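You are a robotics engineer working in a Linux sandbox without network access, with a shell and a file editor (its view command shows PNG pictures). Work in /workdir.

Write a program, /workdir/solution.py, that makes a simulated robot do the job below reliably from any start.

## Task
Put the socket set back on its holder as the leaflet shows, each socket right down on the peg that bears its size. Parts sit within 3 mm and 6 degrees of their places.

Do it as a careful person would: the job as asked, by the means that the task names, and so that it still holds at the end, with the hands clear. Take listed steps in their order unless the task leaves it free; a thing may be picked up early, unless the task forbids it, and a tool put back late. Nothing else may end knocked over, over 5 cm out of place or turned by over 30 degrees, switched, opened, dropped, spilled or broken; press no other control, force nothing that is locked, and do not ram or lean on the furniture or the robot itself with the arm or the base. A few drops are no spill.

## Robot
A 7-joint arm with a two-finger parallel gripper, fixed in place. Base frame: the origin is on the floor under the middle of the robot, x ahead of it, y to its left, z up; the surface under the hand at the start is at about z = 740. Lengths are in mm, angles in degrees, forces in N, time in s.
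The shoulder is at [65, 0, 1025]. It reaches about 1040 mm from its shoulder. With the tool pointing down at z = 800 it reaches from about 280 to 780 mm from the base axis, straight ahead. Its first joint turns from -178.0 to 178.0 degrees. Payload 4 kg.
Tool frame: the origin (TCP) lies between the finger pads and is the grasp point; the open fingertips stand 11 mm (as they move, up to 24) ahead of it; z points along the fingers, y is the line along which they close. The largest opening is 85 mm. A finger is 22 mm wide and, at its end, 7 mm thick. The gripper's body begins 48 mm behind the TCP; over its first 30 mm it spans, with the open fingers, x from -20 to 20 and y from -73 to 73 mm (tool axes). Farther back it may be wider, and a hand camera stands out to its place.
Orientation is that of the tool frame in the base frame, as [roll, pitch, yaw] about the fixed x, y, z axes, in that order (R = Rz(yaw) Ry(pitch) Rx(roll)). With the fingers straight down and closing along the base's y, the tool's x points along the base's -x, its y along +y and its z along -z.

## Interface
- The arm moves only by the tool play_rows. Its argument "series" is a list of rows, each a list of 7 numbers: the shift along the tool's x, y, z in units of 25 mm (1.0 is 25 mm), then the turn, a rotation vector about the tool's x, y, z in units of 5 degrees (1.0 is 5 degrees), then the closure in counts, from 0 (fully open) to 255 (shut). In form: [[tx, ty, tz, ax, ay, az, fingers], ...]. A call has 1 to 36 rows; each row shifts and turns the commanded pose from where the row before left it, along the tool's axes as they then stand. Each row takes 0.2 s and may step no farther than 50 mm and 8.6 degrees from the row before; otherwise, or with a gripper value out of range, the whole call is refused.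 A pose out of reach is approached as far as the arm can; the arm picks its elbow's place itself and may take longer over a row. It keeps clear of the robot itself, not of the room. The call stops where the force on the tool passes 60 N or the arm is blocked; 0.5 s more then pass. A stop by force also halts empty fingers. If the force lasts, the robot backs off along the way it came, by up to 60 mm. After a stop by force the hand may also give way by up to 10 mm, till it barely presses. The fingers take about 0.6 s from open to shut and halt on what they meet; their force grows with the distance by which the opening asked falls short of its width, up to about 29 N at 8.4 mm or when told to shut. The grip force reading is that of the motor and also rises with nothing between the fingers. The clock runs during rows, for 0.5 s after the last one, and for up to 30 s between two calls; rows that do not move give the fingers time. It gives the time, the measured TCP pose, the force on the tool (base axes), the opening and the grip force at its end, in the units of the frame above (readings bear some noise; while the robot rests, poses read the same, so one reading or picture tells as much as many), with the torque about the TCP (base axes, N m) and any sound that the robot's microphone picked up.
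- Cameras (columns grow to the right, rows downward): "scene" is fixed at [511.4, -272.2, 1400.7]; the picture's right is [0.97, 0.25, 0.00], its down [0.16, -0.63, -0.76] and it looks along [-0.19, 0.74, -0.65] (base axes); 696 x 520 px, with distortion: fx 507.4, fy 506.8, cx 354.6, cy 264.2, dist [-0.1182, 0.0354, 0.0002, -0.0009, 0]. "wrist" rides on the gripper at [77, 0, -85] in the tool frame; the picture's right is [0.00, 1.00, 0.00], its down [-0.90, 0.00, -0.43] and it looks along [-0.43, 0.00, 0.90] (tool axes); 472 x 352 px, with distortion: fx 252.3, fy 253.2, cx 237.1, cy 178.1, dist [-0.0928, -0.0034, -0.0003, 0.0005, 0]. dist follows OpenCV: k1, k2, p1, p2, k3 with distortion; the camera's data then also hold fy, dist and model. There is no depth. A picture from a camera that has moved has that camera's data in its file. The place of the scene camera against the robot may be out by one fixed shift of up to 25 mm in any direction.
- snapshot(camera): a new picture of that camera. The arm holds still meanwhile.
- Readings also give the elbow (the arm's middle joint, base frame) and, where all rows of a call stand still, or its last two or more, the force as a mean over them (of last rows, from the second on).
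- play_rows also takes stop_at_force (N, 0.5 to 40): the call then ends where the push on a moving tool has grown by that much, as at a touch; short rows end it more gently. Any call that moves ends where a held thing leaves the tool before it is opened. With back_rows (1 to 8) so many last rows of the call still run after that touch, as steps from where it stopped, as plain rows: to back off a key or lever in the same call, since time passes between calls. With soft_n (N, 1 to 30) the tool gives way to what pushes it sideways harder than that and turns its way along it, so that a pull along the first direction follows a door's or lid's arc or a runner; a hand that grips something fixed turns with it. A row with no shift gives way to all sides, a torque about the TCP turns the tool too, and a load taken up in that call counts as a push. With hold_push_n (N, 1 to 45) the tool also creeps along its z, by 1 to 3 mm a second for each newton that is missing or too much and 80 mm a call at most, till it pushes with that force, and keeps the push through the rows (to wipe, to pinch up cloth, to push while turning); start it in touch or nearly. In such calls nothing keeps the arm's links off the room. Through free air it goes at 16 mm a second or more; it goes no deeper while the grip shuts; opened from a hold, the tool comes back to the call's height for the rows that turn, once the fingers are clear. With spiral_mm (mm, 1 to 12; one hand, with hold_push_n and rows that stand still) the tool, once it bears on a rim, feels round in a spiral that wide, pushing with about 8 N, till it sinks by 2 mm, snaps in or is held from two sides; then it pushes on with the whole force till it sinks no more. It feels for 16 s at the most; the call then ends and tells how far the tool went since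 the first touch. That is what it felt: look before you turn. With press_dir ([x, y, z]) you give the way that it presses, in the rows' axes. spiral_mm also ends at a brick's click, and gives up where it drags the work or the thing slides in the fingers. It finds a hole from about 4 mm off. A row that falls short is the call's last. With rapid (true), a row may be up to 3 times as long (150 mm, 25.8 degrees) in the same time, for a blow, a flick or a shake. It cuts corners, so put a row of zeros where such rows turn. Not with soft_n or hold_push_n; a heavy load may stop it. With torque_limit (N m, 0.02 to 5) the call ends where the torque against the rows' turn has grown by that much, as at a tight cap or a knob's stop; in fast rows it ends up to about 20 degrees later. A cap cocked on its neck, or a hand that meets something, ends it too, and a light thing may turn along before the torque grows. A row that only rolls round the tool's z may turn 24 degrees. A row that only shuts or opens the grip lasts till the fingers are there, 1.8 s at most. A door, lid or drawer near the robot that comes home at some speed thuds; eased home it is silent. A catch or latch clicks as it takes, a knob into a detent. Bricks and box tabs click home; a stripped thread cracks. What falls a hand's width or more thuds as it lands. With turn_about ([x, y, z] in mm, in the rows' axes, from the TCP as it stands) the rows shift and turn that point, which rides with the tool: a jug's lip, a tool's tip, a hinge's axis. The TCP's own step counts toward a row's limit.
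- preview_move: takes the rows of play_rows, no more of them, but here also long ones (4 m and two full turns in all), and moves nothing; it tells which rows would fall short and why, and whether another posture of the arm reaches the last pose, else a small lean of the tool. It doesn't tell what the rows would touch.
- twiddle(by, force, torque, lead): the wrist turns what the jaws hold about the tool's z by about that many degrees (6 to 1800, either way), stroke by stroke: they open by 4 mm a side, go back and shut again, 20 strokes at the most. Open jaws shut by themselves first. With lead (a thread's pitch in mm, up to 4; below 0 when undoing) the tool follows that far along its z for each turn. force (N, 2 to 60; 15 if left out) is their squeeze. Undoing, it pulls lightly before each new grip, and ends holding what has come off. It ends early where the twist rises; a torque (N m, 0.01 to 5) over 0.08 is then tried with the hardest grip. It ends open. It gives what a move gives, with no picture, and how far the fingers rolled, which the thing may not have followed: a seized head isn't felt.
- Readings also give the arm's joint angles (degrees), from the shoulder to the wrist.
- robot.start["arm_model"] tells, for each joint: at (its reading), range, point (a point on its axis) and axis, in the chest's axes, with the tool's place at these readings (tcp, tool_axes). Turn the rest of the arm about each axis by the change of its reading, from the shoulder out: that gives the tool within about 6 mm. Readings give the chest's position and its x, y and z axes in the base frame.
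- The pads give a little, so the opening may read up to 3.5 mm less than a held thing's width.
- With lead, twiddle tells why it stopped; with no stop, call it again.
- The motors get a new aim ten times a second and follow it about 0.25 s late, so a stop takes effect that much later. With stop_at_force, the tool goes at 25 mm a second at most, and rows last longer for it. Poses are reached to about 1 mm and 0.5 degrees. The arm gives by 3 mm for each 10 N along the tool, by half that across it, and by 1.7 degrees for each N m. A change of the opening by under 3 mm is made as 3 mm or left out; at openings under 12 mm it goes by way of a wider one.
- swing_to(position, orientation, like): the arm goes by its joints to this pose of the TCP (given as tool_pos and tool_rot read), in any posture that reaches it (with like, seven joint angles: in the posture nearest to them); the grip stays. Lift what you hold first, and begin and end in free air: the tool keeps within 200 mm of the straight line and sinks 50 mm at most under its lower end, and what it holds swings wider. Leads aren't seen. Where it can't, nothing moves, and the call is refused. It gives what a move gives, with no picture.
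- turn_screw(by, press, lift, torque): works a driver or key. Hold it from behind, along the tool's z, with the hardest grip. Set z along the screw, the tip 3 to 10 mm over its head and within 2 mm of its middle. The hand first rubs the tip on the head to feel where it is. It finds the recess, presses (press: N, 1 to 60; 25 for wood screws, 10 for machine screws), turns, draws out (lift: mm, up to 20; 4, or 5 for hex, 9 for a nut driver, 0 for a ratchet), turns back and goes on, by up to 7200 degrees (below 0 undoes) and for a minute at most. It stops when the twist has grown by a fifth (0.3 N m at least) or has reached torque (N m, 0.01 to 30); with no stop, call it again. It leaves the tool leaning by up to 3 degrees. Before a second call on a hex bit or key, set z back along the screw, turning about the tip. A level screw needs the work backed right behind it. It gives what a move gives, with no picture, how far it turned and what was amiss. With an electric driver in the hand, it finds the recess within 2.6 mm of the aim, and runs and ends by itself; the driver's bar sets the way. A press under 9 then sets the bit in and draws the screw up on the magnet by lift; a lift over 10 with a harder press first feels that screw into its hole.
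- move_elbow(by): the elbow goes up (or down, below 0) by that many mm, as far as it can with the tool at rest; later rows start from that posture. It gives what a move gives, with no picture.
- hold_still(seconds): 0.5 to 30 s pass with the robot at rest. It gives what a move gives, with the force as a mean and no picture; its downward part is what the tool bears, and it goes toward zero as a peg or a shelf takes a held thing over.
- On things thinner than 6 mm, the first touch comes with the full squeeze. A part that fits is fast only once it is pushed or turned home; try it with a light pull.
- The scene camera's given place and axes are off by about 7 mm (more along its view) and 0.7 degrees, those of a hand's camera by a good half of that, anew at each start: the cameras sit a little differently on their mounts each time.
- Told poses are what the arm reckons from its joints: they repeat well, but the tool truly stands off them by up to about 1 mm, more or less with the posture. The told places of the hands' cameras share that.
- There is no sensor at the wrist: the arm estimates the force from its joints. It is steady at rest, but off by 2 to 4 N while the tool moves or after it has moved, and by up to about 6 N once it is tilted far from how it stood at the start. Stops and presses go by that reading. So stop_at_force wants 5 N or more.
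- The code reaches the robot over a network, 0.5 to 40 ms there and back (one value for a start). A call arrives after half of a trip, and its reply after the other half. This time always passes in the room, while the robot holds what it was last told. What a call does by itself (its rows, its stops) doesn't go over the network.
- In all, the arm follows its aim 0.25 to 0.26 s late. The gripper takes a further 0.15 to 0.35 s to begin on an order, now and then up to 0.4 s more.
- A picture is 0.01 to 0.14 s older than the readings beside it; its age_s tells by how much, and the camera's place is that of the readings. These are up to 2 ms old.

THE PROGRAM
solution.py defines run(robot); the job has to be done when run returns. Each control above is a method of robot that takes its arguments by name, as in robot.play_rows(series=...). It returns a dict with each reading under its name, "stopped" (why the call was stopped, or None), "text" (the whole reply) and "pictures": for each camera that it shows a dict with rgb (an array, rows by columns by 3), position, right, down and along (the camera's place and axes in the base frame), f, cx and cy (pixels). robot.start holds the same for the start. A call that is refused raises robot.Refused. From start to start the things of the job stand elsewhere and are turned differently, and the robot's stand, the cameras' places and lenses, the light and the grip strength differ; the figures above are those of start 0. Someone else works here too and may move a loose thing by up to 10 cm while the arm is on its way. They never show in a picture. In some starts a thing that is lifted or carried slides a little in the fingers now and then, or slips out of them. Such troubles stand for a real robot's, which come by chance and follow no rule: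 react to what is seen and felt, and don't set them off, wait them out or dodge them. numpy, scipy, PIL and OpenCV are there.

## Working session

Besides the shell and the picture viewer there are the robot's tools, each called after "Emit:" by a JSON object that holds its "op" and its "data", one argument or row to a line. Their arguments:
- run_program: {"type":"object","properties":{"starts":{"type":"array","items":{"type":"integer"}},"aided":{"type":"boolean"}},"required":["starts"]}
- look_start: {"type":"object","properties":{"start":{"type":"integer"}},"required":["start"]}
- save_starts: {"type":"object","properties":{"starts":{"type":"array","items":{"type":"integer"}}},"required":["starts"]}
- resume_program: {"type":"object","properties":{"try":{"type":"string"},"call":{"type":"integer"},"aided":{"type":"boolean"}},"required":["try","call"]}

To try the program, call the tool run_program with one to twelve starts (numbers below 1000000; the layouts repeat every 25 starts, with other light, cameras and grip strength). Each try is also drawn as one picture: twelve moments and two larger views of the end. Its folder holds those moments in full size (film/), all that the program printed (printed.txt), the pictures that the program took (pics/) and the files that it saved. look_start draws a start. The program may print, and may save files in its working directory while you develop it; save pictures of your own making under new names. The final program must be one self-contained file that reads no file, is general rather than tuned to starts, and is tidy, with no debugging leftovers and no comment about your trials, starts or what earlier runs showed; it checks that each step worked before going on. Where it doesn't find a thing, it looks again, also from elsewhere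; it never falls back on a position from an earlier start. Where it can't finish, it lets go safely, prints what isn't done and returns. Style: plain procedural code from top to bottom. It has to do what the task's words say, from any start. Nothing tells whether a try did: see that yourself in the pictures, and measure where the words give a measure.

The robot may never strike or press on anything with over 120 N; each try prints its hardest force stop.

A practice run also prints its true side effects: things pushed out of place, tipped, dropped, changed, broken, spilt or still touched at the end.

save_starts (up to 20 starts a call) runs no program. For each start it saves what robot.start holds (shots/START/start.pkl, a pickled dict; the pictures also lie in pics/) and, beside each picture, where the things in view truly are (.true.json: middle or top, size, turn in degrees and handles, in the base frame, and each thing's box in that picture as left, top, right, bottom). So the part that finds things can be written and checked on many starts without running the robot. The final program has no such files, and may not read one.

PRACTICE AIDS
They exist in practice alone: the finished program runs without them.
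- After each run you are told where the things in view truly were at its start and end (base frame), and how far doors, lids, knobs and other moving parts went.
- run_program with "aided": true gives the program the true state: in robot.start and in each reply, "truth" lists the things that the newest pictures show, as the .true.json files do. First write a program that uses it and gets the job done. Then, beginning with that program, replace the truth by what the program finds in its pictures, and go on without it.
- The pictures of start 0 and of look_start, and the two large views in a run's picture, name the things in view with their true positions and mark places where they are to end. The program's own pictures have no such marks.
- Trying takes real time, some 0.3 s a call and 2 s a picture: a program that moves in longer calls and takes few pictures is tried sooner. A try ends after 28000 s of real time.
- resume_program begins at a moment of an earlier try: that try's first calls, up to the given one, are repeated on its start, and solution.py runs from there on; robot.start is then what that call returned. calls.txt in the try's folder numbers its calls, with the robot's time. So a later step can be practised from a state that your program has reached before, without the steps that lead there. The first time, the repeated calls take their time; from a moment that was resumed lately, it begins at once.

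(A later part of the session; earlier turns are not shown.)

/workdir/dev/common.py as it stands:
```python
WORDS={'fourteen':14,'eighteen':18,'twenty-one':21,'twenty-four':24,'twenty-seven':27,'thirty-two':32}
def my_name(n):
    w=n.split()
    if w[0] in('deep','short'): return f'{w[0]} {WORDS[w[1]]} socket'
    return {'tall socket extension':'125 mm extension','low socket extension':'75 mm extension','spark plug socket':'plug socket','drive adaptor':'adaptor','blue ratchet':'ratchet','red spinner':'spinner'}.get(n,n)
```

```bash
cd /workdir && ls && ls src dev && wc -l src/*.py && cat dev/build.sh && cat src/00_head.py src/10_geometry.py src/20_pictures.py
```

```text
cache
dev
pics
runs
shots
solution.py
src
start0
dev:
H.pkl
build.sh
collect.py
common.py
debug.py
fit_holder.py
foc.py
geo.py
hooks.txt
lib.py
mv.py
resume.py
t_holder.py

src:
00_head.py
10_geometry.py
20_pictures.py
30_holder.py
35_shapes.py
36_find.py
40_room.py
50_motion.py
55_look.py
60_grasp.py
70_place.py
90_run.py
   66 src/00_head.py
   91 src/10_geometry.py
   87 src/20_pictures.py
  111 src/30_holder.py
  146 src/35_shapes.py
  258 src/36_find.py
   98 src/40_room.py
  200 src/50_motion.py
  199 src/55_look.py
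  189 src/60_grasp.py
   80 src/70_place.py
   43 src/90_run.py
 1568 total
#!/bin/bash
cd /workdir
if [ "$1" = final ]; then cat src/*.py > solution.py; else (cat src/*.py dev/common.py $1; echo "_HOOKS=r'''"; cat dev/hooks.txt; echo "'''"; cat dev/debug.py) > solution.py; fi
python -c "import ast;ast.parse(open('solution.py').read())" && (python -m pyflakes solution.py 2>/dev/null; wc -l solution.py)
"""Puts the socket set back on its holder, in the order of the leaflet.

Lengths are in mm and angles in degrees. A pose is (position, rotation matrix) of the tool in the base frame.
The dict `job` carries the robot, its last reading and all that has been found so far.
"""
import functools
import itertools

import cv2
import numpy as np
from scipy.optimize import least_squares, linear_sum_assignment
from scipy.spatial.transform import Rotation

# The arm and the hand.
SHOULDER = np.array([60.0, 0.0, 1025.0])
UPPER_ARM, FOREARM, WRIST_TO_TCP = 421.0, 314.4, 309.5
CAMERA_AT = np.array([77.0, 0.0, -85.0])
CAMERA_LEAN = 25.5
OPEN, SHUT = 85.0, 0.0

# The holder. Its frame begins at the back left peg; u runs along the rows and v towards the leaflet.
TABLE, PLATE, PEG_HEIGHT = 740.0, 752.0, 10.5
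PLATE_U, PLATE_V = (-23.0, 327.0), (-195.5, 35.0)
PEG_U = (0.0, 37.3, 72.45, 109.45, 149.5, 194.3, 243.0, 296.9)
BACK_ROW, FRONT_ROW = 0.0, -66.4
PEGS = np.array([(u, v) for v in (BACK_ROW, FRONT_ROW) for u in PEG_U])
PEG_CORNERS = np.array([(a * half, b * half, z) for a in (-1, 1) for b in (-1, 1)
                        for half, z in ((6.18, 0.0), (6.18, 7.9), (4.18, 10.4))])
CRADLE_HEIGHT = 14.0
CRADLE_WALLS = np.array([(u, v) for ends, sides in (((9, 37), (-110, -152.5)), ((242, 269.5), (-115.5, -147)),
                                                     ((7, 31), (-160.5, -185)), ((148, 174), (-156, -190)))
                         for u in np.linspace(*ends, 8) for v in sides])

# The leaflet leans back from its lower edge.
LEAFLET_LEAN, LEAFLET_TOP, LEAFLET_WIDTH = 30.0, 1005.0, 420.0

# The stretch of bench that is searched, in the holder's frame, and the height allowed for other things on it.
BENCH_LOW, BENCH_HIGH = np.array([-340.0, -380.0]), np.array([600.0, 240.0])
CLUTTER_HEIGHT = 60.0
GRAIN = 1.25

# The upright parts, in the leaflet's order: kind, peg, diameter, height and the width of the hexagon or square on top.
SQUARE = 12.7
SIZES = ((14, 22), (18, 26), (21, 30), (24, 34), (27, 38), (32, 44))
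PARTS = {name: dict(zip(("kind", "peg", "width", "height", "drive"), figures)) for name, *figures in (
    ("75 mm extension", "extension", 1, 23, 75, 12.5),
    ("125 mm extension", "extension", 0, 23, 125, 12.5),
    *((f"deep {size} socket", "deep", 2 + i, width, 66, size) for i, (size, width) in enumerate(SIZES)),
    ("adaptor", "adaptor", 9, 23, 40, 9.5),
    ("plug socket", "plug", 8, 23, 64, 16),
    *((f"short {size} socket", "short", 10 + i, width, 38, size) for i, (size, width) in enumerate(SIZES)))}

# The two tools lie along their x, handle last: their rods (end, other end, radius), their place on the holder,
# the places where they may be gripped, and the colour channel in which the handle stands out, by how much.
TOOLS = {
    "ratchet": dict(rods=[((-110, 0, 2), (-110, 0, 22), 17), ((-93, 0, 12), (17, 0, 12), 7),
                          ((17, 0, 12), (126.5, 0, 12), 12)], home=(139.2, -131.3), grips=(-12, -24, -36, 0, 32, -50),
                    channel=2, tint=0.36),
    "spinner": dict(rods=[((-80, 0, 13), (-17, 0, 13), 7), ((-17, 0, 13), (80, 0, 13), 13)],
                    home=(90.5, -173.0), grips=(5, 20, 35), channel=0, tint=0.4)}
ORDER = [*PARTS, *TOOLS]

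# The ways in which a fit may change a pose, and the least match of edges at which a thing counts as found.
SHIFT_X, SHIFT_Y, SHIFT_Z, SPIN = np.eye(7)[[0, 1, 2, 6]]
UP = np.array([0.0, 0.0, 1.0])
FOUND = 0.42


# ---------------------------------------------------------------- geometry

def wrap(angle, period=360.0):
    return (angle + period / 2) % period - period / 2


def heading(angle):
    """The level unit vector (or vectors) at this angle."""
    return np.stack([np.cos(np.radians(angle)), np.sin(np.radians(angle))], -1)


def bearing(vector):
    return np.degrees(np.arctan2(vector[1], vector[0]))


def rot_z(angle):
    c, s = heading(angle)
    return np.array([[c, -s, 0], [s, c, 0], [0, 0, 1]])


def rot_y(angle):
    c, s = heading(angle)
    return np.array([[c, 0, s], [0, 1, 0], [-s, 0, c]])


def at_height(xy, z):
    xy = np.asarray(xy, float)
    return np.concatenate([xy, np.broadcast_to(np.asarray(z, float)[..., None], xy.shape[:-1] + (1,))], -1)


def from_frame(frame, points):
    """Base x, y of points given in a level frame (x, y, yaw)."""
    return np.asarray(points, float) @ rot_z(frame[2])[:2, :2].T + frame[:2]


def into_frame(frame, points):
    return (np.asarray(points, float)[..., :2] - frame[:2]) @ rot_z(frame[2])[:2, :2]


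def hand(yaw, tilt):
    """The tool's rotation: the camera's side faces `yaw`, and the fingers lean that way by `tilt`."""
    return rot_z(yaw) @ rot_y(-tilt) @ np.diag([1.0, -1.0, -1.0])


def yaw_and_tilt(rotation):
    yaw = bearing([-rotation[1, 1], rotation[0, 1]])
    along = rot_z(-yaw) @ rotation[:, 2]
    return yaw, bearing([-along[2], along[0]])


def raised(pose, by):
    return pose[0] + [0, 0, by], pose[1]


def composed(outer, inner):
    return outer[0] + outer[1] @ inner[0], outer[1] @ inner[1]


def inverse(pose):
    return -pose[1].T @ pose[0], pose[1].T


def turned(pose, pivot, angle):
    """The pose, turned about the vertical through a point."""
    return pivot + rot_z(angle) @ (pose[0] - pivot), rot_z(angle) @ pose[1]


def outwards(point):
    """The bearing of a point from the robot."""
    return bearing(point[:2] - SHOULDER[:2])


def posture(pose):
    """The joint angles that reach a pose with the elbow up."""
    wrist = pose[0] - WRIST_TO_TCP * pose[1][:, 2] - SHOULDER
    bend = np.arccos(np.clip((wrist @ wrist - UPPER_ARM ** 2 - FOREARM ** 2) / (2 * UPPER_ARM * FOREARM), -1, 1))
    turn = bearing(wrist)
    lean = bearing([wrist[2], np.hypot(*wrist[:2])]) - bearing([UPPER_ARM + FOREARM * np.cos(bend),
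                                                                FOREARM * np.sin(bend)])
    rest = (rot_z(turn) @ rot_y(lean + np.degrees(bend))).T @ pose[1] @ rot_z(180)
    return np.array([turn, lean, 0, np.degrees(bend), -bearing(rest[:2, 2]),
                     np.degrees(np.arccos(np.clip(rest[2, 2], -1, 1))), -bearing([-rest[2, 0], rest[2, 1]])])


def joint_room(pose):
    """Degrees to spare at the joint that is nearest to the end of its working range."""
    joints = posture(pose)
    return min(joints[3] - 14, 142 - joints[3], 113 - joints[5], joints[5] - 8, 165 - abs(joints[6]),
               120 - abs(joints[4]))


# ---------------------------------------------------------------- pictures

def prepared(picture):
    """A picture with its camera's axes as a matrix and its pixels as floats."""
    return dict(picture, position=np.asarray(picture["position"], float), pixels=picture["rgb"].astype(np.float32),
                axes=np.array([picture["right"], picture["down"], picture["along"]], float))


def corrected(view, mount):
    """The view of a camera that is off its told place by `mount`: a shift and a turn in its own axes."""
    return dict(view, position=view["position"] + mount[:3] @ view["axes"],
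                axes=Rotation.from_rotvec(mount[3:], degrees=True).as_matrix() @ view["axes"])


def project(view, points):
    """Pixel places of base points; points far outside the field of view land far outside the picture."""
    local = (np.asarray(points) - view["position"]) @ view["axes"].T
    depth = np.maximum(local[..., 2], 1e-3)
    x, y = np.clip(local[..., 0] / depth, -9, 9), np.clip(local[..., 1] / depth, -9, 9)
    k1, k2, p1, p2, k3 = view["dist"]
    r2 = np.minimum(x * x + y * y, 2.2)
    gain = 1 + r2 * (k1 + r2 * (k2 + r2 * k3))
    return np.stack([view["f"] * (x * gain + 2 * p1 * x * y + p2 * (r2 + 2 * x * x)) + view["cx"],
                     view["fy"] * (y * gain + 2 * p2 * x * y + p1 * (r2 + 2 * y * y)) + view["cy"]], -1)


def sight_lines(view, pixels):
    lens = np.array([[view["f"], 0, view["cx"]], [0, view["fy"], view["cy"]], [0, 0, 1]])
    flat = cv2.undistortPointsIter(np.asarray(pixels, float).reshape(-1, 1, 2), lens, np.asarray(view["dist"], float),
                                   None, None, (cv2.TERM_CRITERIA_COUNT, 30, 0)).reshape(-1, 2)
    lines = at_height(flat, 1.0) @ view["axes"]
    return lines / np.linalg.norm(lines, axis=1, keepdims=True)


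def on_level(view, pixels, z):
    """Base x, y where the sight lines through pixels meet the level z."""
    lines = sight_lines(view, pixels)
    return view["position"][:2] + lines[:, :2] * ((z - view["position"][2]) / np.minimum(lines[:, 2:], -1e-3))


def pick(image, pixels, outside=np.nan):
    """The values of an image at pixel places."""
    flat = pixels.astype(np.float32).reshape(-1, 2)
    rows = np.resize(flat, (-(-len(flat) // 1024), 1024, 2))
    values = cv2.remap(image, rows, None, cv2.INTER_LINEAR, borderValue=(outside,) * 4)
    return values.reshape((-1,) + image.shape[2:])[:len(flat)].reshape(pixels.shape[:-1] + image.shape[2:])


def sample(view, image, points, outside=np.nan):
    """The values of an image that belongs to the view, at base points."""
    return pick(image, project(view, points), outside)


def edge_map(tones, reach, floor):
    """The edges of a colour image, each pixel as a vector at twice its edge's angle and about 1 long where sharp."""
    across, down = (np.nan_to_num(cv2.Sobel(tones, -1, *order, scale=1 / 8)) for order in ((1, 0), (0, 1)))
    xx, yy, xy = (cv2.transform(product, np.full((1, 3), 1 / 3))
                  for product in (across * across, down * down, across * down))
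    return np.dstack([xx - yy, 2 * xy]) / (cv2.GaussianBlur(xx + yy, (0, 0), reach) + floor ** 2)[..., None]


def with_edges(view, opening):
    """Adds tones (on a log scale) and edges to a view of the hand's camera; both are NaN where the fingers are."""
    camera = dict(view, position=CAMERA_AT, axes=np.array([[0, 1, 0], [-1, 0, 0], [0, 0, 1]]) @ rot_y(CAMERA_LEAN))
    points = hand_points(round(opening))
    fingers = np.zeros(view["pixels"].shape[:2], np.uint8)
    for point in points[(points[:, 2] > -60) & (points[:, 0] < 30)]:
        cv2.circle(fingers, tuple(project(camera, point).astype(int).tolist()), 7 if point[2] > -25 else 16, 1, -1)
    tones = np.log(cv2.GaussianBlur(view["pixels"], (0, 0), 0.5) + 15)
    edges = edge_map(tones, 1.8, 0.03)
    tones[fingers > 0] = edges[fingers > 0] = np.nan
    return dict(view, tones=tones, edges=edges)


def warmth(view, blur=0.6):
    """Red against blue, from -1 to 1: high on yellow and red things, low on blue ones."""
    smooth = cv2.GaussianBlur(view["pixels"], (0, 0), blur)
    return (smooth[..., 0] - smooth[..., 2]) / (smooth[..., 0] + smooth[..., 2] + 10)


def blobs(image, level, zoom=3):
    """Middles and areas, in pixels, of the patches where an image passes a level."""
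    mask = cv2.resize(image, None, fx=zoom, fy=zoom, interpolation=cv2.INTER_LINEAR) > level
    _, _, stats, middles = cv2.connectedComponentsWithStats(mask.astype(np.uint8))
    return (middles[1:] + 0.5) / zoom - 0.5, stats[1:, cv2.CC_STAT_AREA] / zoom ** 2
```

```bash
cd /workdir && cat src/30_holder.py src/35_shapes.py
```

```text
# ---------------------------------------------------------------- the holder and the hand camera's mount

def plate_rim(margin):
    """Points round the plate, `margin` outside its edges, in the holder's frame."""
    u, v = (np.linspace(low - margin, high + margin, 9) for low, high in (PLATE_U, PLATE_V))
    return np.array([(a, b) for a in u for b in v if a in u[[0, -1]] or b in v[[0, -1]]])


def spot_holder(view):
    """The holder's frame as one picture gives it (yellow pegs and cradles on a blue plate), or None."""
    warm = warmth(view)
    relief = warm - cv2.medianBlur((warm * 127 + 128).astype(np.uint8), 21) / np.float32(127) + 128 / 127
    middles, areas = blobs(relief, 0.25)
    if len(middles) < 8:
        return None
    spots = on_level(view, middles, PLATE + 6)
    scale = view["f"] / np.linalg.norm(at_height(spots, PLATE) - view["position"], axis=1)
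    spots = spots[(areas > 50 * scale ** 2) & (areas < 450 * scale ** 2)][:150]
    rims = np.array([plate_rim(-12), plate_rim(16)])
    best, best_score = None, 0.0
    for a, b in itertools.permutations(spots, 2):
        if abs(np.linalg.norm(a - b) - abs(FRONT_ROW)) > 7:
            continue
        for u in PEG_U:
            frame = np.array([0, 0, bearing(a - b) - 90])
            frame[:2] = a - from_frame(frame, [u, BACK_ROW])
            for reach in (14, 9, 6):
                apart = np.linalg.norm(from_frame(frame, PEGS)[:, None] - spots, axis=2)
                found = apart.min(1) < reach
                if found.sum() < 4:
                    break
                model, seen = PEGS[found] @ [1, 1j], spots[apart.argmin(1)[found]] @ [1, 1j]
                turn = np.angle(np.vdot(model - model.mean(), seen - seen.mean()))
                origin = seen.mean() - model.mean() * np.exp(1j * turn)
                frame = np.array([origin.real, origin.imag, np.degrees(turn)])
            if found.sum() < 9:
                continue
            inside, outside = sample(view, warm, at_height(from_frame(frame, rims), PLATE))
            astray = np.sum(inside > -0.05) + np.sum(outside < -0.05)
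            score = np.clip(1 - (apart.min(1) / 12) ** 2, 0, 1).sum() - astray / 2 + 4
            if score > best_score:
                best, best_score = frame, score
    return best


def peg_outline(view, place, yaw):
    """The middle, in pixels, and the area of a peg's outline."""
    corners = project(view, PEG_CORNERS @ rot_z(yaw).T + at_height(place, PLATE))
    hull = corners[cv2.convexHull(corners.astype(np.float32), returnPoints=False)[:, 0]]
    following = np.roll(hull, -1, 0)
    cross = hull[:, 0] * following[:, 1] - hull[:, 1] * following[:, 0]
    if abs(cross.sum()) < 1e-3:
        return hull.mean(0), 0.0
    return (hull + following).T @ cross / (3 * cross.sum()), abs(cross.sum()) / 2


def seen_pegs(view, frame, reach):
    """(peg's number, pixel place) for the bare pegs that show whole, within `reach` mm of where the frame has them."""
    warm = warmth(view)
    places = from_frame(frame, PEGS)
    on_pegs = sample(view, warm, at_height(places, PLATE + 6), 0.0)
    beside = sample(view, warm, at_height(from_frame(frame, PEGS + [17, 10]), PLATE), 0.0)
    if not (on_pegs > 0.3).any() or not (beside < -0.1).any():
        return []
    middles, areas = blobs(warm, 0.45 * np.median(beside[beside < -0.1]) + 0.55 * np.median(on_pegs[on_pegs > 0.3]), 4)
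    found = []
    for number, place in enumerate(places):
        middle, area = peg_outline(view, place, frame[2])
        fitting = middles[(areas > 0.75 * area) & (areas < 1.25 * area)]
        apart = np.linalg.norm(fitting - middle, axis=1)
        inside = np.all((middle > np.sqrt(area)) & (middle < np.array(warm.shape[::-1]) - np.sqrt(area)))
        if inside and len(fitting) and apart.min() < reach * np.sqrt(area) / 13:
            found.append((number, fitting[apart.argmin()]))
    return found


def fit_mount(views, sightings, mount, holder):
    """The hand camera's mount and the holder's frame that best explain the sighted pegs, and the misfit in pixels."""
    def misfit(x):
        places = from_frame(x[6:9], PEGS)
        errors = []
        for view, pegs, slack in zip(views, sightings, x[9:].reshape(-1, 3)):
            view = corrected(dict(view, position=view["position"] + slack), x[:6])
            errors += [peg_outline(view, places[number], x[8])[0] - pixel for number, pixel in pegs]
        return np.concatenate([x[:3] / 20, x[3:6] / 2, x[9:]] + errors)

    fit = least_squares(misfit, np.r_[mount, holder, np.zeros(3 * len(views))], loss="soft_l1", f_scale=0.4, xtol=1e-5)
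    return fit.x[:6], fit.x[6:9], np.percentile(abs(fit.fun[6 + 3 * len(views):]), 80)


def calibrate(views, guess):
    """The hand camera's mount and the holder's frame, from uncorrected views of the pegs; None if they disagree."""
    frames = [(view, spot_holder(corrected(view, guess))) for view in views]
    frames = [(view, frame) for view, frame in frames if frame is not None]
    groups = {tuple(i for i, (_, other) in enumerate(frames)
                    if np.linalg.norm(from_frame(other, PEGS) - from_frame(frame, PEGS), axis=1).max() < 22)
              for _, frame in frames}
    best, most = None, 90
    for group in sorted(groups, key=len, reverse=True)[:4]:
        sightings = [seen_pegs(corrected(frames[i][0], guess), frames[i][1], 4.0) for i in group]
        if len(group) < 3 or sum(map(len, sightings)) < 20:
            continue
        mount, holder, _ = fit_mount([frames[i][0] for i in group], sightings, guess, frames[group[0]][1])
        sightings = [seen_pegs(corrected(view, mount), holder, 5.0) for view in views]
        if sum(map(len, sightings)) > 1.1 * most:
            mount, holder, misfit = fit_mount(views, sightings, mount, holder)
            if misfit < 0.6:
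                best, most = (mount, holder), sum(map(len, sightings))
    return best


# ---------------------------------------------------------------- the things' shapes, laid over pictures

@functools.cache
def rods(name, whole=True):
    """A thing as round rods in its own frame, which begins at the middle of its foot: (end, other end, radius).

    Unless `whole`, the square that stands out on top of some parts is left off.
    """
    if name in TOOLS:
        return [(np.array(a, float), np.array(b, float), radius) for a, b, radius in TOOLS[name]["rods"]]
    kind, _, width, height, drive = PARTS[name].values()
    steps = {"extension": [(26, width / 2), (height - 14, 8)], "adaptor": [(24, width / 2), (29, 8.5)]}.get(
        kind, [(height, width / 2)])
    if whole and steps[-1][0] < height:
        steps.append((height, 0.62 * drive))
    return [(np.array([0.0, 0, low]), np.array([0.0, 0, high]), radius)
            for (low, _), (high, radius) in zip([(0, 0)] + steps, steps)]


def is_socket(name):
    return name in PARTS and PARTS[name]["kind"] in ("deep", "short", "plug")


def stands(name, pose):
    """Tells whether a thing is a part that stands on one of its ends."""
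    return name in PARTS and abs(pose[1][2, 2]) > 0.9


def long_axis(name, pose):
    return pose[1][:, 0 if name in TOOLS else 2]


def middle_of(name, pose):
    return pose[0] + pose[1][:, 2] * (12 if name in TOOLS else PARTS[name]["height"] / 2)


def top_of(name, pose):
    """The middle of a standing part's upper end; for other things their middle."""
    return middle_of(name, pose) + [0, 0, PARTS[name]["height"] / 2 if stands(name, pose) else 0]


def resting(name, place, floor, yaw, tip=0):
    """The pose of a thing on a level floor with its middle over a place. A part may be tipped by 90 or 180 degrees."""
    rotation = rot_z(yaw) @ rot_y(tip)
    height = 12 if name in TOOLS else PARTS[name]["width" if tip == 90 else "height"] / 2
    return at_height(place, floor + height) - middle_of(name, (0, rotation)), rotation


def unit(vectors):
    return vectors / np.maximum(np.linalg.norm(vectors, axis=-1, keepdims=True), 1e-9)


def round_contour(shape, eye):
    """Points and directions along the edges of rods that show from an eye; all in the rods' frame."""
    points, directions = [], []
    for a, b, radius in shape:
        axis = unit(b - a)
        across = np.cross(axis, eye - a)
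        side = unit(across + [0, 1e-6, 0])
        normals = heading(np.linspace(0, 360, int(radius * 1.6) + 8, endpoint=False)) @ [side, np.cross(axis, side)]
        for end, facing in ((a, -axis), (b, axis)):
            shows = (facing @ (eye - end) > 0) | (normals @ (eye - end) > radius)
            points.append(end + radius * normals[shows])
            directions.append(np.cross(axis, normals[shows]))
        count = int(np.linalg.norm(b - a) * np.linalg.norm(across) / np.linalg.norm(eye - a) / 4)
        if count and np.linalg.norm(across) > 1.2 * radius:
            lean = radius / np.linalg.norm(across)
            for way in (-1, 1):
                offset = radius * (way * side * np.sqrt(1 - lean ** 2) + lean * np.cross(side, axis))
                points.append(np.linspace(a, b, count + 2)[1:-1] + offset)
                directions.append(np.tile(axis, (count, 1)))
    points, directions = np.concatenate(points), np.concatenate(directions)
    rays = points + np.array([2, 5, 9, 14, 20, 30, 45, 70])[:, None, None] * unit(eye - points)
    hidden = np.zeros(len(points), bool)
    for a, b, radius in shape:
        along = (rays - a) @ unit(b - a)
        within = np.linalg.norm(np.cross(rays - a, unit(b - a)), axis=2) < radius - 0.5
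        hidden |= (within & (along > 0.2) & (along < np.linalg.norm(b - a) - 0.2)).any(0)
    return points[~hidden], directions[~hidden]


def polygon(sides, width, height, per_side=6):
    """Points and directions along a level hexagon (a corner on x) or square (a side across x)."""
    normals = heading(np.repeat(90 + 360 / sides * np.arange(sides), per_side))
    directions = normals @ [[0, 1], [-1, 0]]
    along = np.tile(np.linspace(-0.8, 0.8, per_side), sides)[:, None] * np.tan(np.pi / sides)
    return at_height(width / 2 * (normals + along * directions), height), at_height(directions, 0)


def end_contour(name, top):
    """The hexagon or the square at the top of a part, or the square at its foot."""
    if top:
        return polygon(6 if is_socket(name) else 4, PARTS[name]["drive"], PARTS[name]["height"])
    return polygon(4, SQUARE, 0)


def edge_strength(view, points, directions):
    """How clearly the picture has an edge at each point that runs in its direction; NaN where it shows none of it."""
    pixels = project(view, points)
    dx, dy = np.moveaxis(unit(project(view, points + directions) - pixels), -1, 0)
    edges = pick(view["edges"], pixels)
    return edges[..., 0] * (dy * dy - dx * dx) - edges[..., 1] * 2 * dx * dy


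def match(views, name, pose, trials):
    """How well the edges in the views follow a thing's contour, for each trial.

    A trial changes the pose by a shift and a turn (base axes) and spins the hexagon or square alone.
    """
    turns = Rotation.from_rotvec(trials[:, 3:6], degrees=True).as_matrix() @ pose[1]
    spins = turns @ Rotation.from_euler("z", trials[:, 6:], degrees=True).as_matrix()
    positions = (pose[0] + trials[:, :3])[:, None]
    standing = stands(name, pose)
    total, count = np.zeros((2, 1 + standing, len(trials)))
    for view in views:
        contours = [(*round_contour(rods(name, not standing), (view["position"] - pose[0]) @ pose[1]), turns)]
        if standing:
            contours.append((*end_contour(name, pose[1][2, 2] > 0), spins))
        for i, (points, directions, rotations) in enumerate(contours):
            strength = edge_strength(view, points @ rotations.mT + positions, directions @ rotations.mT)
            total[i] += np.nansum(strength, 1)
            count[i] += np.isfinite(strength).sum(1)
    return np.exp(np.log(np.maximum(total / (count + 4) + 0.1, 0.02)).mean(0)) - 0.1


def changed(pose, trial):
    return pose[0] + trial[:3], Rotation.from_rotvec(trial[3:6], degrees=True).as_matrix() @ pose[1] @ rot_z(trial[6])


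def shift_along(direction):
    return np.pad(direction, (0, 4))


def turn_about(pose, pivot, axis):
    """The trial that turns a pose by a degree about an axis through a point."""
    return np.r_[np.radians(np.cross(axis, pose[0] - pivot)), axis, 0]


def search(views, name, pose, moves, steps):
    """The best pose on a grid, and its match: each of the moves is tried in so many steps, from -1 to 1 times."""
    shares = np.array(list(itertools.product(*(np.linspace(-1, 1, n) for n in np.broadcast_to(steps, len(moves))))))
    trials = shares @ np.array(moves, float)
    scores = match(views, name, pose, trials)
    return changed(pose, trials[scores.argmax()]), scores.max()
```

```bash
cd /workdir && cat src/36_find.py src/40_room.py
```

```text
# ---------------------------------------------------------------- finding things in many views at once

def level_grid(job, low, high, grain):
    """Base x, y of a grid whose columns and rows run along the holder's u and v."""
    return from_frame(job["holder"], np.dstack(np.meshgrid(*(np.arange(a, b, grain) for a, b in zip(low, high)))))


def on_plate(job, points, margin=0.0):
    u, v = np.moveaxis(into_frame(job["holder"], points), -1, 0)
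    return np.max([PLATE_U[0] - u, u - PLATE_U[1], PLATE_V[0] - v, v - PLATE_V[1]], 0) < margin


def colours(views, grid, z):
    """What each view shows of a grid at a level; NaN where it shows nothing."""
    return np.exp([sample(view, view["tones"], at_height(grid, z)) for view in views]) - 15


def bench_colour(job, views):
    """The bench's warmth and brightness, taken round the holder."""
    grid = level_grid(job, (-180, -250), (480, 90), 6)
    seen = colours(views, grid, TABLE)[:, ~on_plate(job, grid, 5)]
    seen = seen[np.isfinite(seen[..., 0])]
    return np.median((seen[:, 0] - seen[:, 2]) / (seen[:, 0] + seen[:, 2] + 1)), np.median(seen)


def bare_share(job, views, grid):
    """For each place, the share of the views of it that show the bare bench; 1 where there is none."""
    seen = colours(views, grid, TABLE)
    warm, bright = job["bench colour"]
    other = (abs((seen[..., 0] - seen[..., 2]) / (seen[..., 0] + seen[..., 2] + 1) - warm) > 0.05)
    other |= seen.mean(-1) < 0.3 * bright
    return (1 - other.sum(0) / np.maximum(np.isfinite(seen[..., 0]).sum(0), 1)).astype(np.float32)


def find_leaflet(job, grid, bare, grain):
    """The level frame in the middle of the leaflet's lower edge, or None."""
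    offsets = np.dstack(np.meshgrid(*[np.arange(-90, 91) * grain] * 2))
    behind = into_frame(job["holder"], grid)[..., 1] > PLATE_V[1] + 10
    best, best_score = None, 0.55
    for yaw in range(-25, 26):
        u, v = np.moveaxis(into_frame(np.array([0, 0, yaw]), offsets), -1, 0)
        inside = (abs(u) < LEAFLET_WIDTH / 2) & (v > 0) & (v < 24)
        around = (abs(u) < LEAFLET_WIDTH / 2 + 24) & (abs(v) < 24) & ~inside
        scores = cv2.filter2D(bare, -1, (around / around.sum() - inside / inside.sum()).astype(np.float32)) * behind
        if scores.max() > best_score:
            best, best_score = np.r_[grid.reshape(-1, 2)[scores.argmax()], job["holder"][2] + yaw], scores.max()
    return best


def map_bench(job, views):
    """Notes the leaflet, the rims of other big things on the bench, and the places that are well inside its edges."""
    grain = 3.0
    grid = level_grid(job, (-460, -420), (660, 280), grain)
    job["bench colour"] = bench_colour(job, views)
    bare = bare_share(job, views, grid)
    leaflet = find_leaflet(job, grid, bare, grain)
    if leaflet is None:
        return False
    job["leaflet"] = leaflet, LEAFLET_WIDTH / 2 + 5
    seen = np.isfinite(colours(views, grid, TABLE)[..., 0]).any(0)
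    bench = cv2.morphologyEx(((bare > 0.5) & seen).astype(np.uint8), cv2.MORPH_OPEN, np.ones((7, 7)))
    cv2.fillConvexPoly(bench, cv2.convexHull(cv2.findNonZero(bench)), 1)
    u, v = np.moveaxis(into_frame(leaflet, grid), -1, 0)
    open_bench = (bench > 0) & ~on_plate(job, grid, 6) & ((v < -6) | (abs(u) > LEAFLET_WIDTH / 2 + 6))
    big = cv2.morphologyEx(((bare < 0.3) & open_bench).astype(np.uint8), cv2.MORPH_OPEN, np.ones((25, 25)))
    job["clutter"] = grid[(big > 0) & (cv2.erode(big, np.ones((3, 3))) == 0)][::2]
    job["bench"] = dict(grid=grid, inset=grain * cv2.distanceTransform((open_bench & (big == 0)).astype(np.uint8),
                                                                        cv2.DIST_L2, 5), grain=grain)
    return True


def inset(job, points):
    """How far places lie inside the open bench: from its edges, the plate, the leaflet and other big things."""
    bench = job["bench"]
    cells = (into_frame(job["holder"], points) - into_frame(job["holder"], bench["grid"][0, 0])) / bench["grain"]
    return pick(bench["inset"], cells, 0.0)


def focus(views, grid, z):
    """The mean of the views' edges on a grid at a level: only what lies at that level stays sharp."""
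    total, count = 0, 0.7
    for view in views:
        tones = sample(view, view["tones"], at_height(grid, z))
        total = total + edge_map(tones, 2 / GRAIN, 0.03 * GRAIN)
        count = count + np.isfinite(tones[..., :1])
    return (total / count).astype(np.float32)


def response(edges, kernel):
    """How well a grid's edges follow a kernel, whose angles are twice those of its edges; 0 where it isn't free."""
    field, free = edges
    return free * (cv2.filter2D(field[..., 0], -1, kernel.real) + cv2.filter2D(field[..., 1], -1, kernel.imag))


def kernel_places(reach):
    steps = np.arange(-int(reach / GRAIN) - 3, int(reach / GRAIN) + 4) * GRAIN
    return steps + 1j * steps[:, None]


def ring_strength(edges, radius):
    places = kernel_places(radius)
    weights = np.exp(-(abs(places) - radius) ** 2 / 1.3)
    return response(edges, weights / weights.sum() * np.exp(2j * np.angle(places)))


def outline_strength(edges, points, directions):
    points, directions = points[:, :2] @ [1, 1j], directions[:, :2] @ [1, 1j]
    weights = np.exp(-abs(kernel_places(abs(points).max())[..., None] - points) ** 2 / 4)
    return response(edges, weights @ -directions ** 2 / weights.sum())


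def peaks(scores, grid, count):
    """The places of the highest peaks of a map."""
    tops = (scores == cv2.dilate(scores, np.ones((31, 31)))) & (scores > 0.12)
    return grid[tops][np.argsort(-scores[tops])[:count]]


def views_of(views, point, count=8):
    """The nearest of the views that show a point."""
    showing = [view for view in views if np.isfinite(sample(view, view["tones"], point[None])).all()]
    return sorted(showing, key=lambda view: np.linalg.norm(view["position"] - point))[:count]


def finish_agrees(job, views, name, pose):
    """From 1 downwards: how well a part is as grey, and as black or as bright, as that part should be."""
    kind, _, width, height, drive = PARTS[name].values()
    if stands(name, pose):
        radius, z = {"extension": (9.7, 26), "adaptor": (10, 24)}.get(kind, (width / 4 + 0.28 * drive, height))
        points = placed(at_height(radius * heading(np.arange(0, 360, 20)), z * (pose[1][2, 2] > 0)), pose)
    else:
        points = np.concatenate([placed(np.linspace(a, b, 9)[1:-1], pose) + side * radius * np.cross(UP, pose[1][:, 2])
                                 for a, b, radius in rods(name, False) for side in (-0.7, 0, 0.7)])
    seen = np.exp([sample(view, view["tones"], points) for view in views]) - 15
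    seen = seen[np.isfinite(seen[..., 0])]
    if not len(seen):
        return 0.5
    warm, bright = job["bench colour"]
    grey = np.mean(abs((seen[:, 0] - seen[:, 2]) / (seen[:, 0] + seen[:, 2] + 10) - warm + 0.05) < 0.17)
    shade = np.median(seen) / bright
    wrong = np.clip((shade - 0.45) / 0.3 if kind in ("deep", "adaptor") else (0.42 - shade) / 0.2, 0, 1)
    return (1 - wrong / 2) * min(1, grey / 0.7)


def fit_standing(job, views, name, pose, reach, steps=5):
    """The pose and the match of a part that stands within `reach` of a pose, turned any way."""
    half_turn = 30 if is_socket(name) and pose[1][2, 2] > 0 else 45
    pose, _ = search(views, name, pose, [reach * SHIFT_X, reach * SHIFT_Y, half_turn * 5 / 6 * SPIN], (steps, steps, 6))
    fine = 1.3 * reach / (steps - 1)
    pose, score = search(views, name, pose, [fine * SHIFT_X, fine * SHIFT_Y, half_turn / 6 * SPIN], 3)
    return pose, score * finish_agrees(job, views, name, pose)


def fit_lying(views, name, pose, reach, propped=0.0):
    """The pose and the match of a thing that lies within `reach` of a pose, and up to `propped` higher or lower."""
    per_mm = np.degrees(1 / (110 if name in TOOLS else max(PARTS[name]["height"] / 2, 30)))
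    for scale in (1, 0.4, 0.15):
        along, pivot = long_axis(name, pose), middle_of(name, pose)
        across = unit(np.cross(UP, along))
        moves = [reach * shift_along(across), reach * per_mm * turn_about(pose, pivot, UP)]
        pose, _ = search(views, name, pose, scale * np.array(moves), 9)
        if propped:
            moves = [propped * SHIFT_Z, propped * per_mm * turn_about(pose, pivot, across), 2 * shift_along(across)]
            pose, _ = search(views, name, pose, scale * np.array(moves), (7, 7, 3))
        pose, score = search(views, name, pose, [1.5 * scale * reach * shift_along(along)], 17)
    return pose, score


def floor_at(job, place):
    return PLATE if on_plate(job, place) else TABLE


def standing_parts(job, views, name, grid, edges, tips):
    """(pose, match) for each place where the edges hint at a part standing, tipped by one of `tips`."""
    kind, _, width, height, drive = PARTS[name].values()
    rings = {"extension": [(height, 6.8), (25, 10.8), (25, 8)], "adaptor": [(height, 5.3), (25, 11.3)]}.get(
        kind, [(height, width / 2), (height, 0.525 * drive)])
    for tip in tips:
        strength = np.mean([ring_strength(edges(z), radius) for z, radius in rings], 0)
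        for spot in peaks(strength, grid, 14 if kind == "extension" else 9):
            pose = resting(name, spot, floor_at(job, spot), 0, tip)
            showing = views_of(views, top_of(name, pose), 6)
            if len(showing) > 1:
                yield fit_standing(job, showing, name, pose, 2.4)
        rings = [(height, width / 2), (height, 7.2)]


def lying_parts(job, views, name, grid, edges):
    """(pose, match) for each place where the edges hint at a part lying on its side."""
    flat = resting(name, [0, 0], 0, 0, 90)
    points, directions = round_contour(rods(name), (900 * UP - flat[0]) @ flat[1])
    points, directions = placed(points, flat), directions @ flat[1].T
    yaws = np.arange(0, 180 if is_socket(name) else 360, min(10, 450 / PARTS[name]["height"]))
    strengths = np.array([outline_strength(edges(PARTS[name]["width"] / 2), points @ rot_z(yaw).T,
                                           directions @ rot_z(yaw).T) for yaw in yaws])
    for *spot, yaw in peaks(strengths.max(0), np.dstack([grid, yaws[strengths.argmax(0)]]), 12):
        spot = np.array(spot)
        propped = 7 * on_plate(job, spot, PARTS[name]["height"] / 2)
        pose = resting(name, spot, floor_at(job, spot) + propped / 2, job["holder"][2] + yaw, 90)
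        showing = views_of(views, middle_of(name, pose), 6)
        if len(showing) > 1:
            pose, score = fit_lying(showing, name, pose, 5, propped)
            yield pose, score * finish_agrees(job, showing, name, pose)


def find_parts(job, views, names, low, high, fallen):
    """Poses of the named parts within a box of the holder's frame: upright on the bench or, if `fallen`, any way."""
    grid = level_grid(job, low, high, GRAIN)
    plate = on_plate(job, grid)
    free = (inset(job, grid) > 0) | (fallen & on_plate(job, grid, 15))
    for name, pose in job["places"].items():
        for x, y, radius, _ in posts_of(name, pose):
            free &= np.hypot(grid[..., 0] - x, grid[..., 1] - y) > radius + 6
    level = functools.cache(lambda z: focus(views, grid, z))

    def edges(height):
        on_bench = level(TABLE + height)
        return (np.where(plate[..., None], level(PLATE + height + 3), on_bench) if fallen else on_bench), free

    spots, fits = [], {}
    for row, name in enumerate(names):
        tips = (0, 180) if fallen and is_socket(name) else (0,)
        for pose, score in itertools.chain(standing_parts(job, views, name, grid, edges, tips),
                                           lying_parts(job, views, name, grid, edges) if fallen else []):
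            spots.append(middle_of(name, pose)[:2])
            column = next(i for i, other in enumerate(spots) if np.linalg.norm(other - spots[-1]) < 24)
            if score > fits.get((row, column), (None, FOUND))[1]:
                fits[row, column] = pose, score
    scores = np.zeros((len(names), len(spots)))
    for cell, (_, score) in fits.items():
        scores[cell] = score
    return {names[row]: fits[row, column][0] for row, column in zip(*linear_sum_assignment(-scores))
            if (row, column) in fits}


def find_tool(job, views, name, low, high):
    """The pose of a tool that lies within a box of the holder's frame, found by its handle's colour, or None."""
    grid = level_grid(job, low, high, 2.0)
    seen = colours(views, grid, TABLE + 13)
    mean = np.nansum(seen, 0) / np.maximum(np.isfinite(seen).sum(0), 1) + 5
    channel = TOOLS[name]["channel"]
    tint = np.log(mean[..., channel] / mean[..., 1]) + (channel - 1) * job["bench colour"][0]
    mask = cv2.morphologyEx((tint > TOOLS[name]["tint"]).astype(np.uint8), cv2.MORPH_OPEN, np.ones((5, 5)))
    count, labels = cv2.connectedComponents(mask)
    start, end, radius = rods(name)[-1]
    best, best_score = None, FOUND
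    for label in range(1, count):
        middle, sides, angle = cv2.minAreaRect(grid[labels == label].astype(np.float32))
        if abs(max(sides) - (end - start)[0]) > 25 or min(sides) > 2 * radius + 16:
            continue
        foot = floor_at(job, np.array(middle))
        showing = views_of(views, at_height(middle, foot), 6)
        for yaw in angle + 90 * (sides[1] > sides[0]) + np.array([0, 180]):
            pose, score = fit_lying(showing, name, resting(name, middle - heading(yaw) * (start + end)[0] / 2, foot, yaw), 8)
            if score > best_score:
                best, best_score = pose, score
    return best


# ---------------------------------------------------------------- room for the hand

def tip_ahead(opening):
    """How far the fingertips stand ahead of the TCP."""
    return np.sqrt(57.5 ** 2 - (opening / 2 - 5.5) ** 2) - 33


@functools.cache
def hand_points(opening):
    """Points on the outside of the hand, in the tool frame."""
    tip, face = tip_ahead(opening), opening / 2
    boxes = [  # one half of the hand: x from, x to, y from, y to, z from, z to, spacing
        (-11, 11, face, face + 7.5, tip - 38, tip, 3.7),
        (-9, 9, face + 7, face + 12.5, tip - 38, tip - 6, 4.5),
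        (-17.5, 17.5, face, face + 18, tip - 60, tip - 36, 6),
        (-14, 14, face + 18, face + 31, tip - 66, tip - 42, 6),
        (-18, 18, 10, 55 + 0.22 * opening, -100, tip - 60, 9),
        (-20, 20, 0, 45, -100, -48, 10),
        (-38, 38, 0, 38, -310, -100, 15),
        (-58, -30, 0, 25, -126, -86, 10),
        (35, 102, 0, 17, -130, -95, 10),
        (58, 102, 0, 17, -118, -70, 9),
        (0, 82, 0, 48, -174, -143, 14)]
    points = []
    for *limits, spacing in boxes:
        low, high = np.array(limits[::2], float), np.array(limits[1::2], float)
        steps = [np.linspace(a, b, 1 + int(np.ceil((b - a) / spacing))) for a, b in zip(low, high)]
        grid = np.stack(np.meshgrid(*steps), -1).reshape(-1, 3)
        points.append(grid[((grid == low) | (grid == high)).any(1)])
    points = np.concatenate(points)
    return np.concatenate([points, points * [1, -1, 1]]).astype(np.float32)


@functools.cache
def body_points(name):
    """Points on the outside of a thing, in its own frame."""
    points = []
    for a, b, radius in rods(name):
        across = np.cross(unit(b - a), [0, 1, 0])
        ring = radius * heading(np.arange(0, 360, 30)) @ [across, [0, 1, 0]]
        points += [middle + ring for middle in np.linspace(a, b, 2 + int(np.linalg.norm(b - a) / 12))]
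    return np.concatenate(points).astype(np.float32)


def posts_of(name, pose):
    """A thing as upright round posts: rows of x, y, radius and top."""
    rows = []
    for a, b, radius in rods(name):
        a, b = pose[0] + pose[1] @ a, pose[0] + pose[1] @ b
        level = np.linalg.norm((b - a)[:2])
        if level < 3:
            rows.append((*b[:2], radius, max(a[2], b[2]) + 14 * (name in TOOLS)))
        else:
            rows += [(x, y, radius, z + radius) for x, y, z in np.linspace(a, b, 2 + int(level / 5))]
    return rows


def posts(job, without=None):
    """All that stands on the bench, as posts."""
    rows = [(*xy, 8.5, PLATE + PEG_HEIGHT) for xy in from_frame(job["holder"], PEGS)]
    rows += [(*xy, 3, PLATE + CRADLE_HEIGHT) for xy in from_frame(job["holder"], CRADLE_WALLS)]
    rows += [(*xy, 5, TABLE + CLUTTER_HEIGHT) for xy in job["clutter"]]
    for name, pose in job["places"].items():
        if name != without:
            rows += posts_of(name, pose)
    return np.array(rows, np.float32)


def clearance(job, points, obstacles):
    """The least distance from base points to the posts, the bench, the plate and the leaflet."""
    x, y, z = points.T
    middle = points.mean(0)[:2]
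    span = np.hypot(x - middle[0], y - middle[1]).max()
    near = obstacles[(np.linalg.norm(obstacles[:, :2] - middle, axis=1) < span + 60) & (obstacles[:, 3] > z.min() - 40)]
    u, v = into_frame(job["holder"], points).T
    gaps = [z - TABLE, np.max([z - PLATE, PLATE_U[0] - u, u - PLATE_U[1], PLATE_V[0] - v, v - PLATE_V[1]], 0)]
    if len(near):
        low = points[z < near[:, 3].max() + 40]
        beside = np.hypot(low[:, :1] - near[:, 0], low[:, 1:2] - near[:, 1]) - near[:, 2]
        above = low[:, 2:] - near[:, 3]
        gaps.append(np.where((beside > 0) & (above > 0), np.hypot(beside, above), np.maximum(beside, above)))
    frame, half_width = job["leaflet"]
    u, v = into_frame(frame, points).T
    in_front = heading(LEAFLET_LEAN) @ [-v, z - TABLE]
    gaps.append(np.max([in_front, z - LEAFLET_TOP, abs(u) - half_width], 0) - 5)
    return min(40.0, *(gap.min() for gap in gaps))


def placed(points, pose):
    return points @ pose[1].T.astype(np.float32) + pose[0].astype(np.float32)


def ceiling(job):
    """The level above which the hand is clear of the loose things, wherever somebody may have put them."""
    waiting = [PARTS[name]["height"] for name in PARTS if name not in job["done"] and name != job["held"]]
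    return TABLE + max(waiting + [45]) + 14
```

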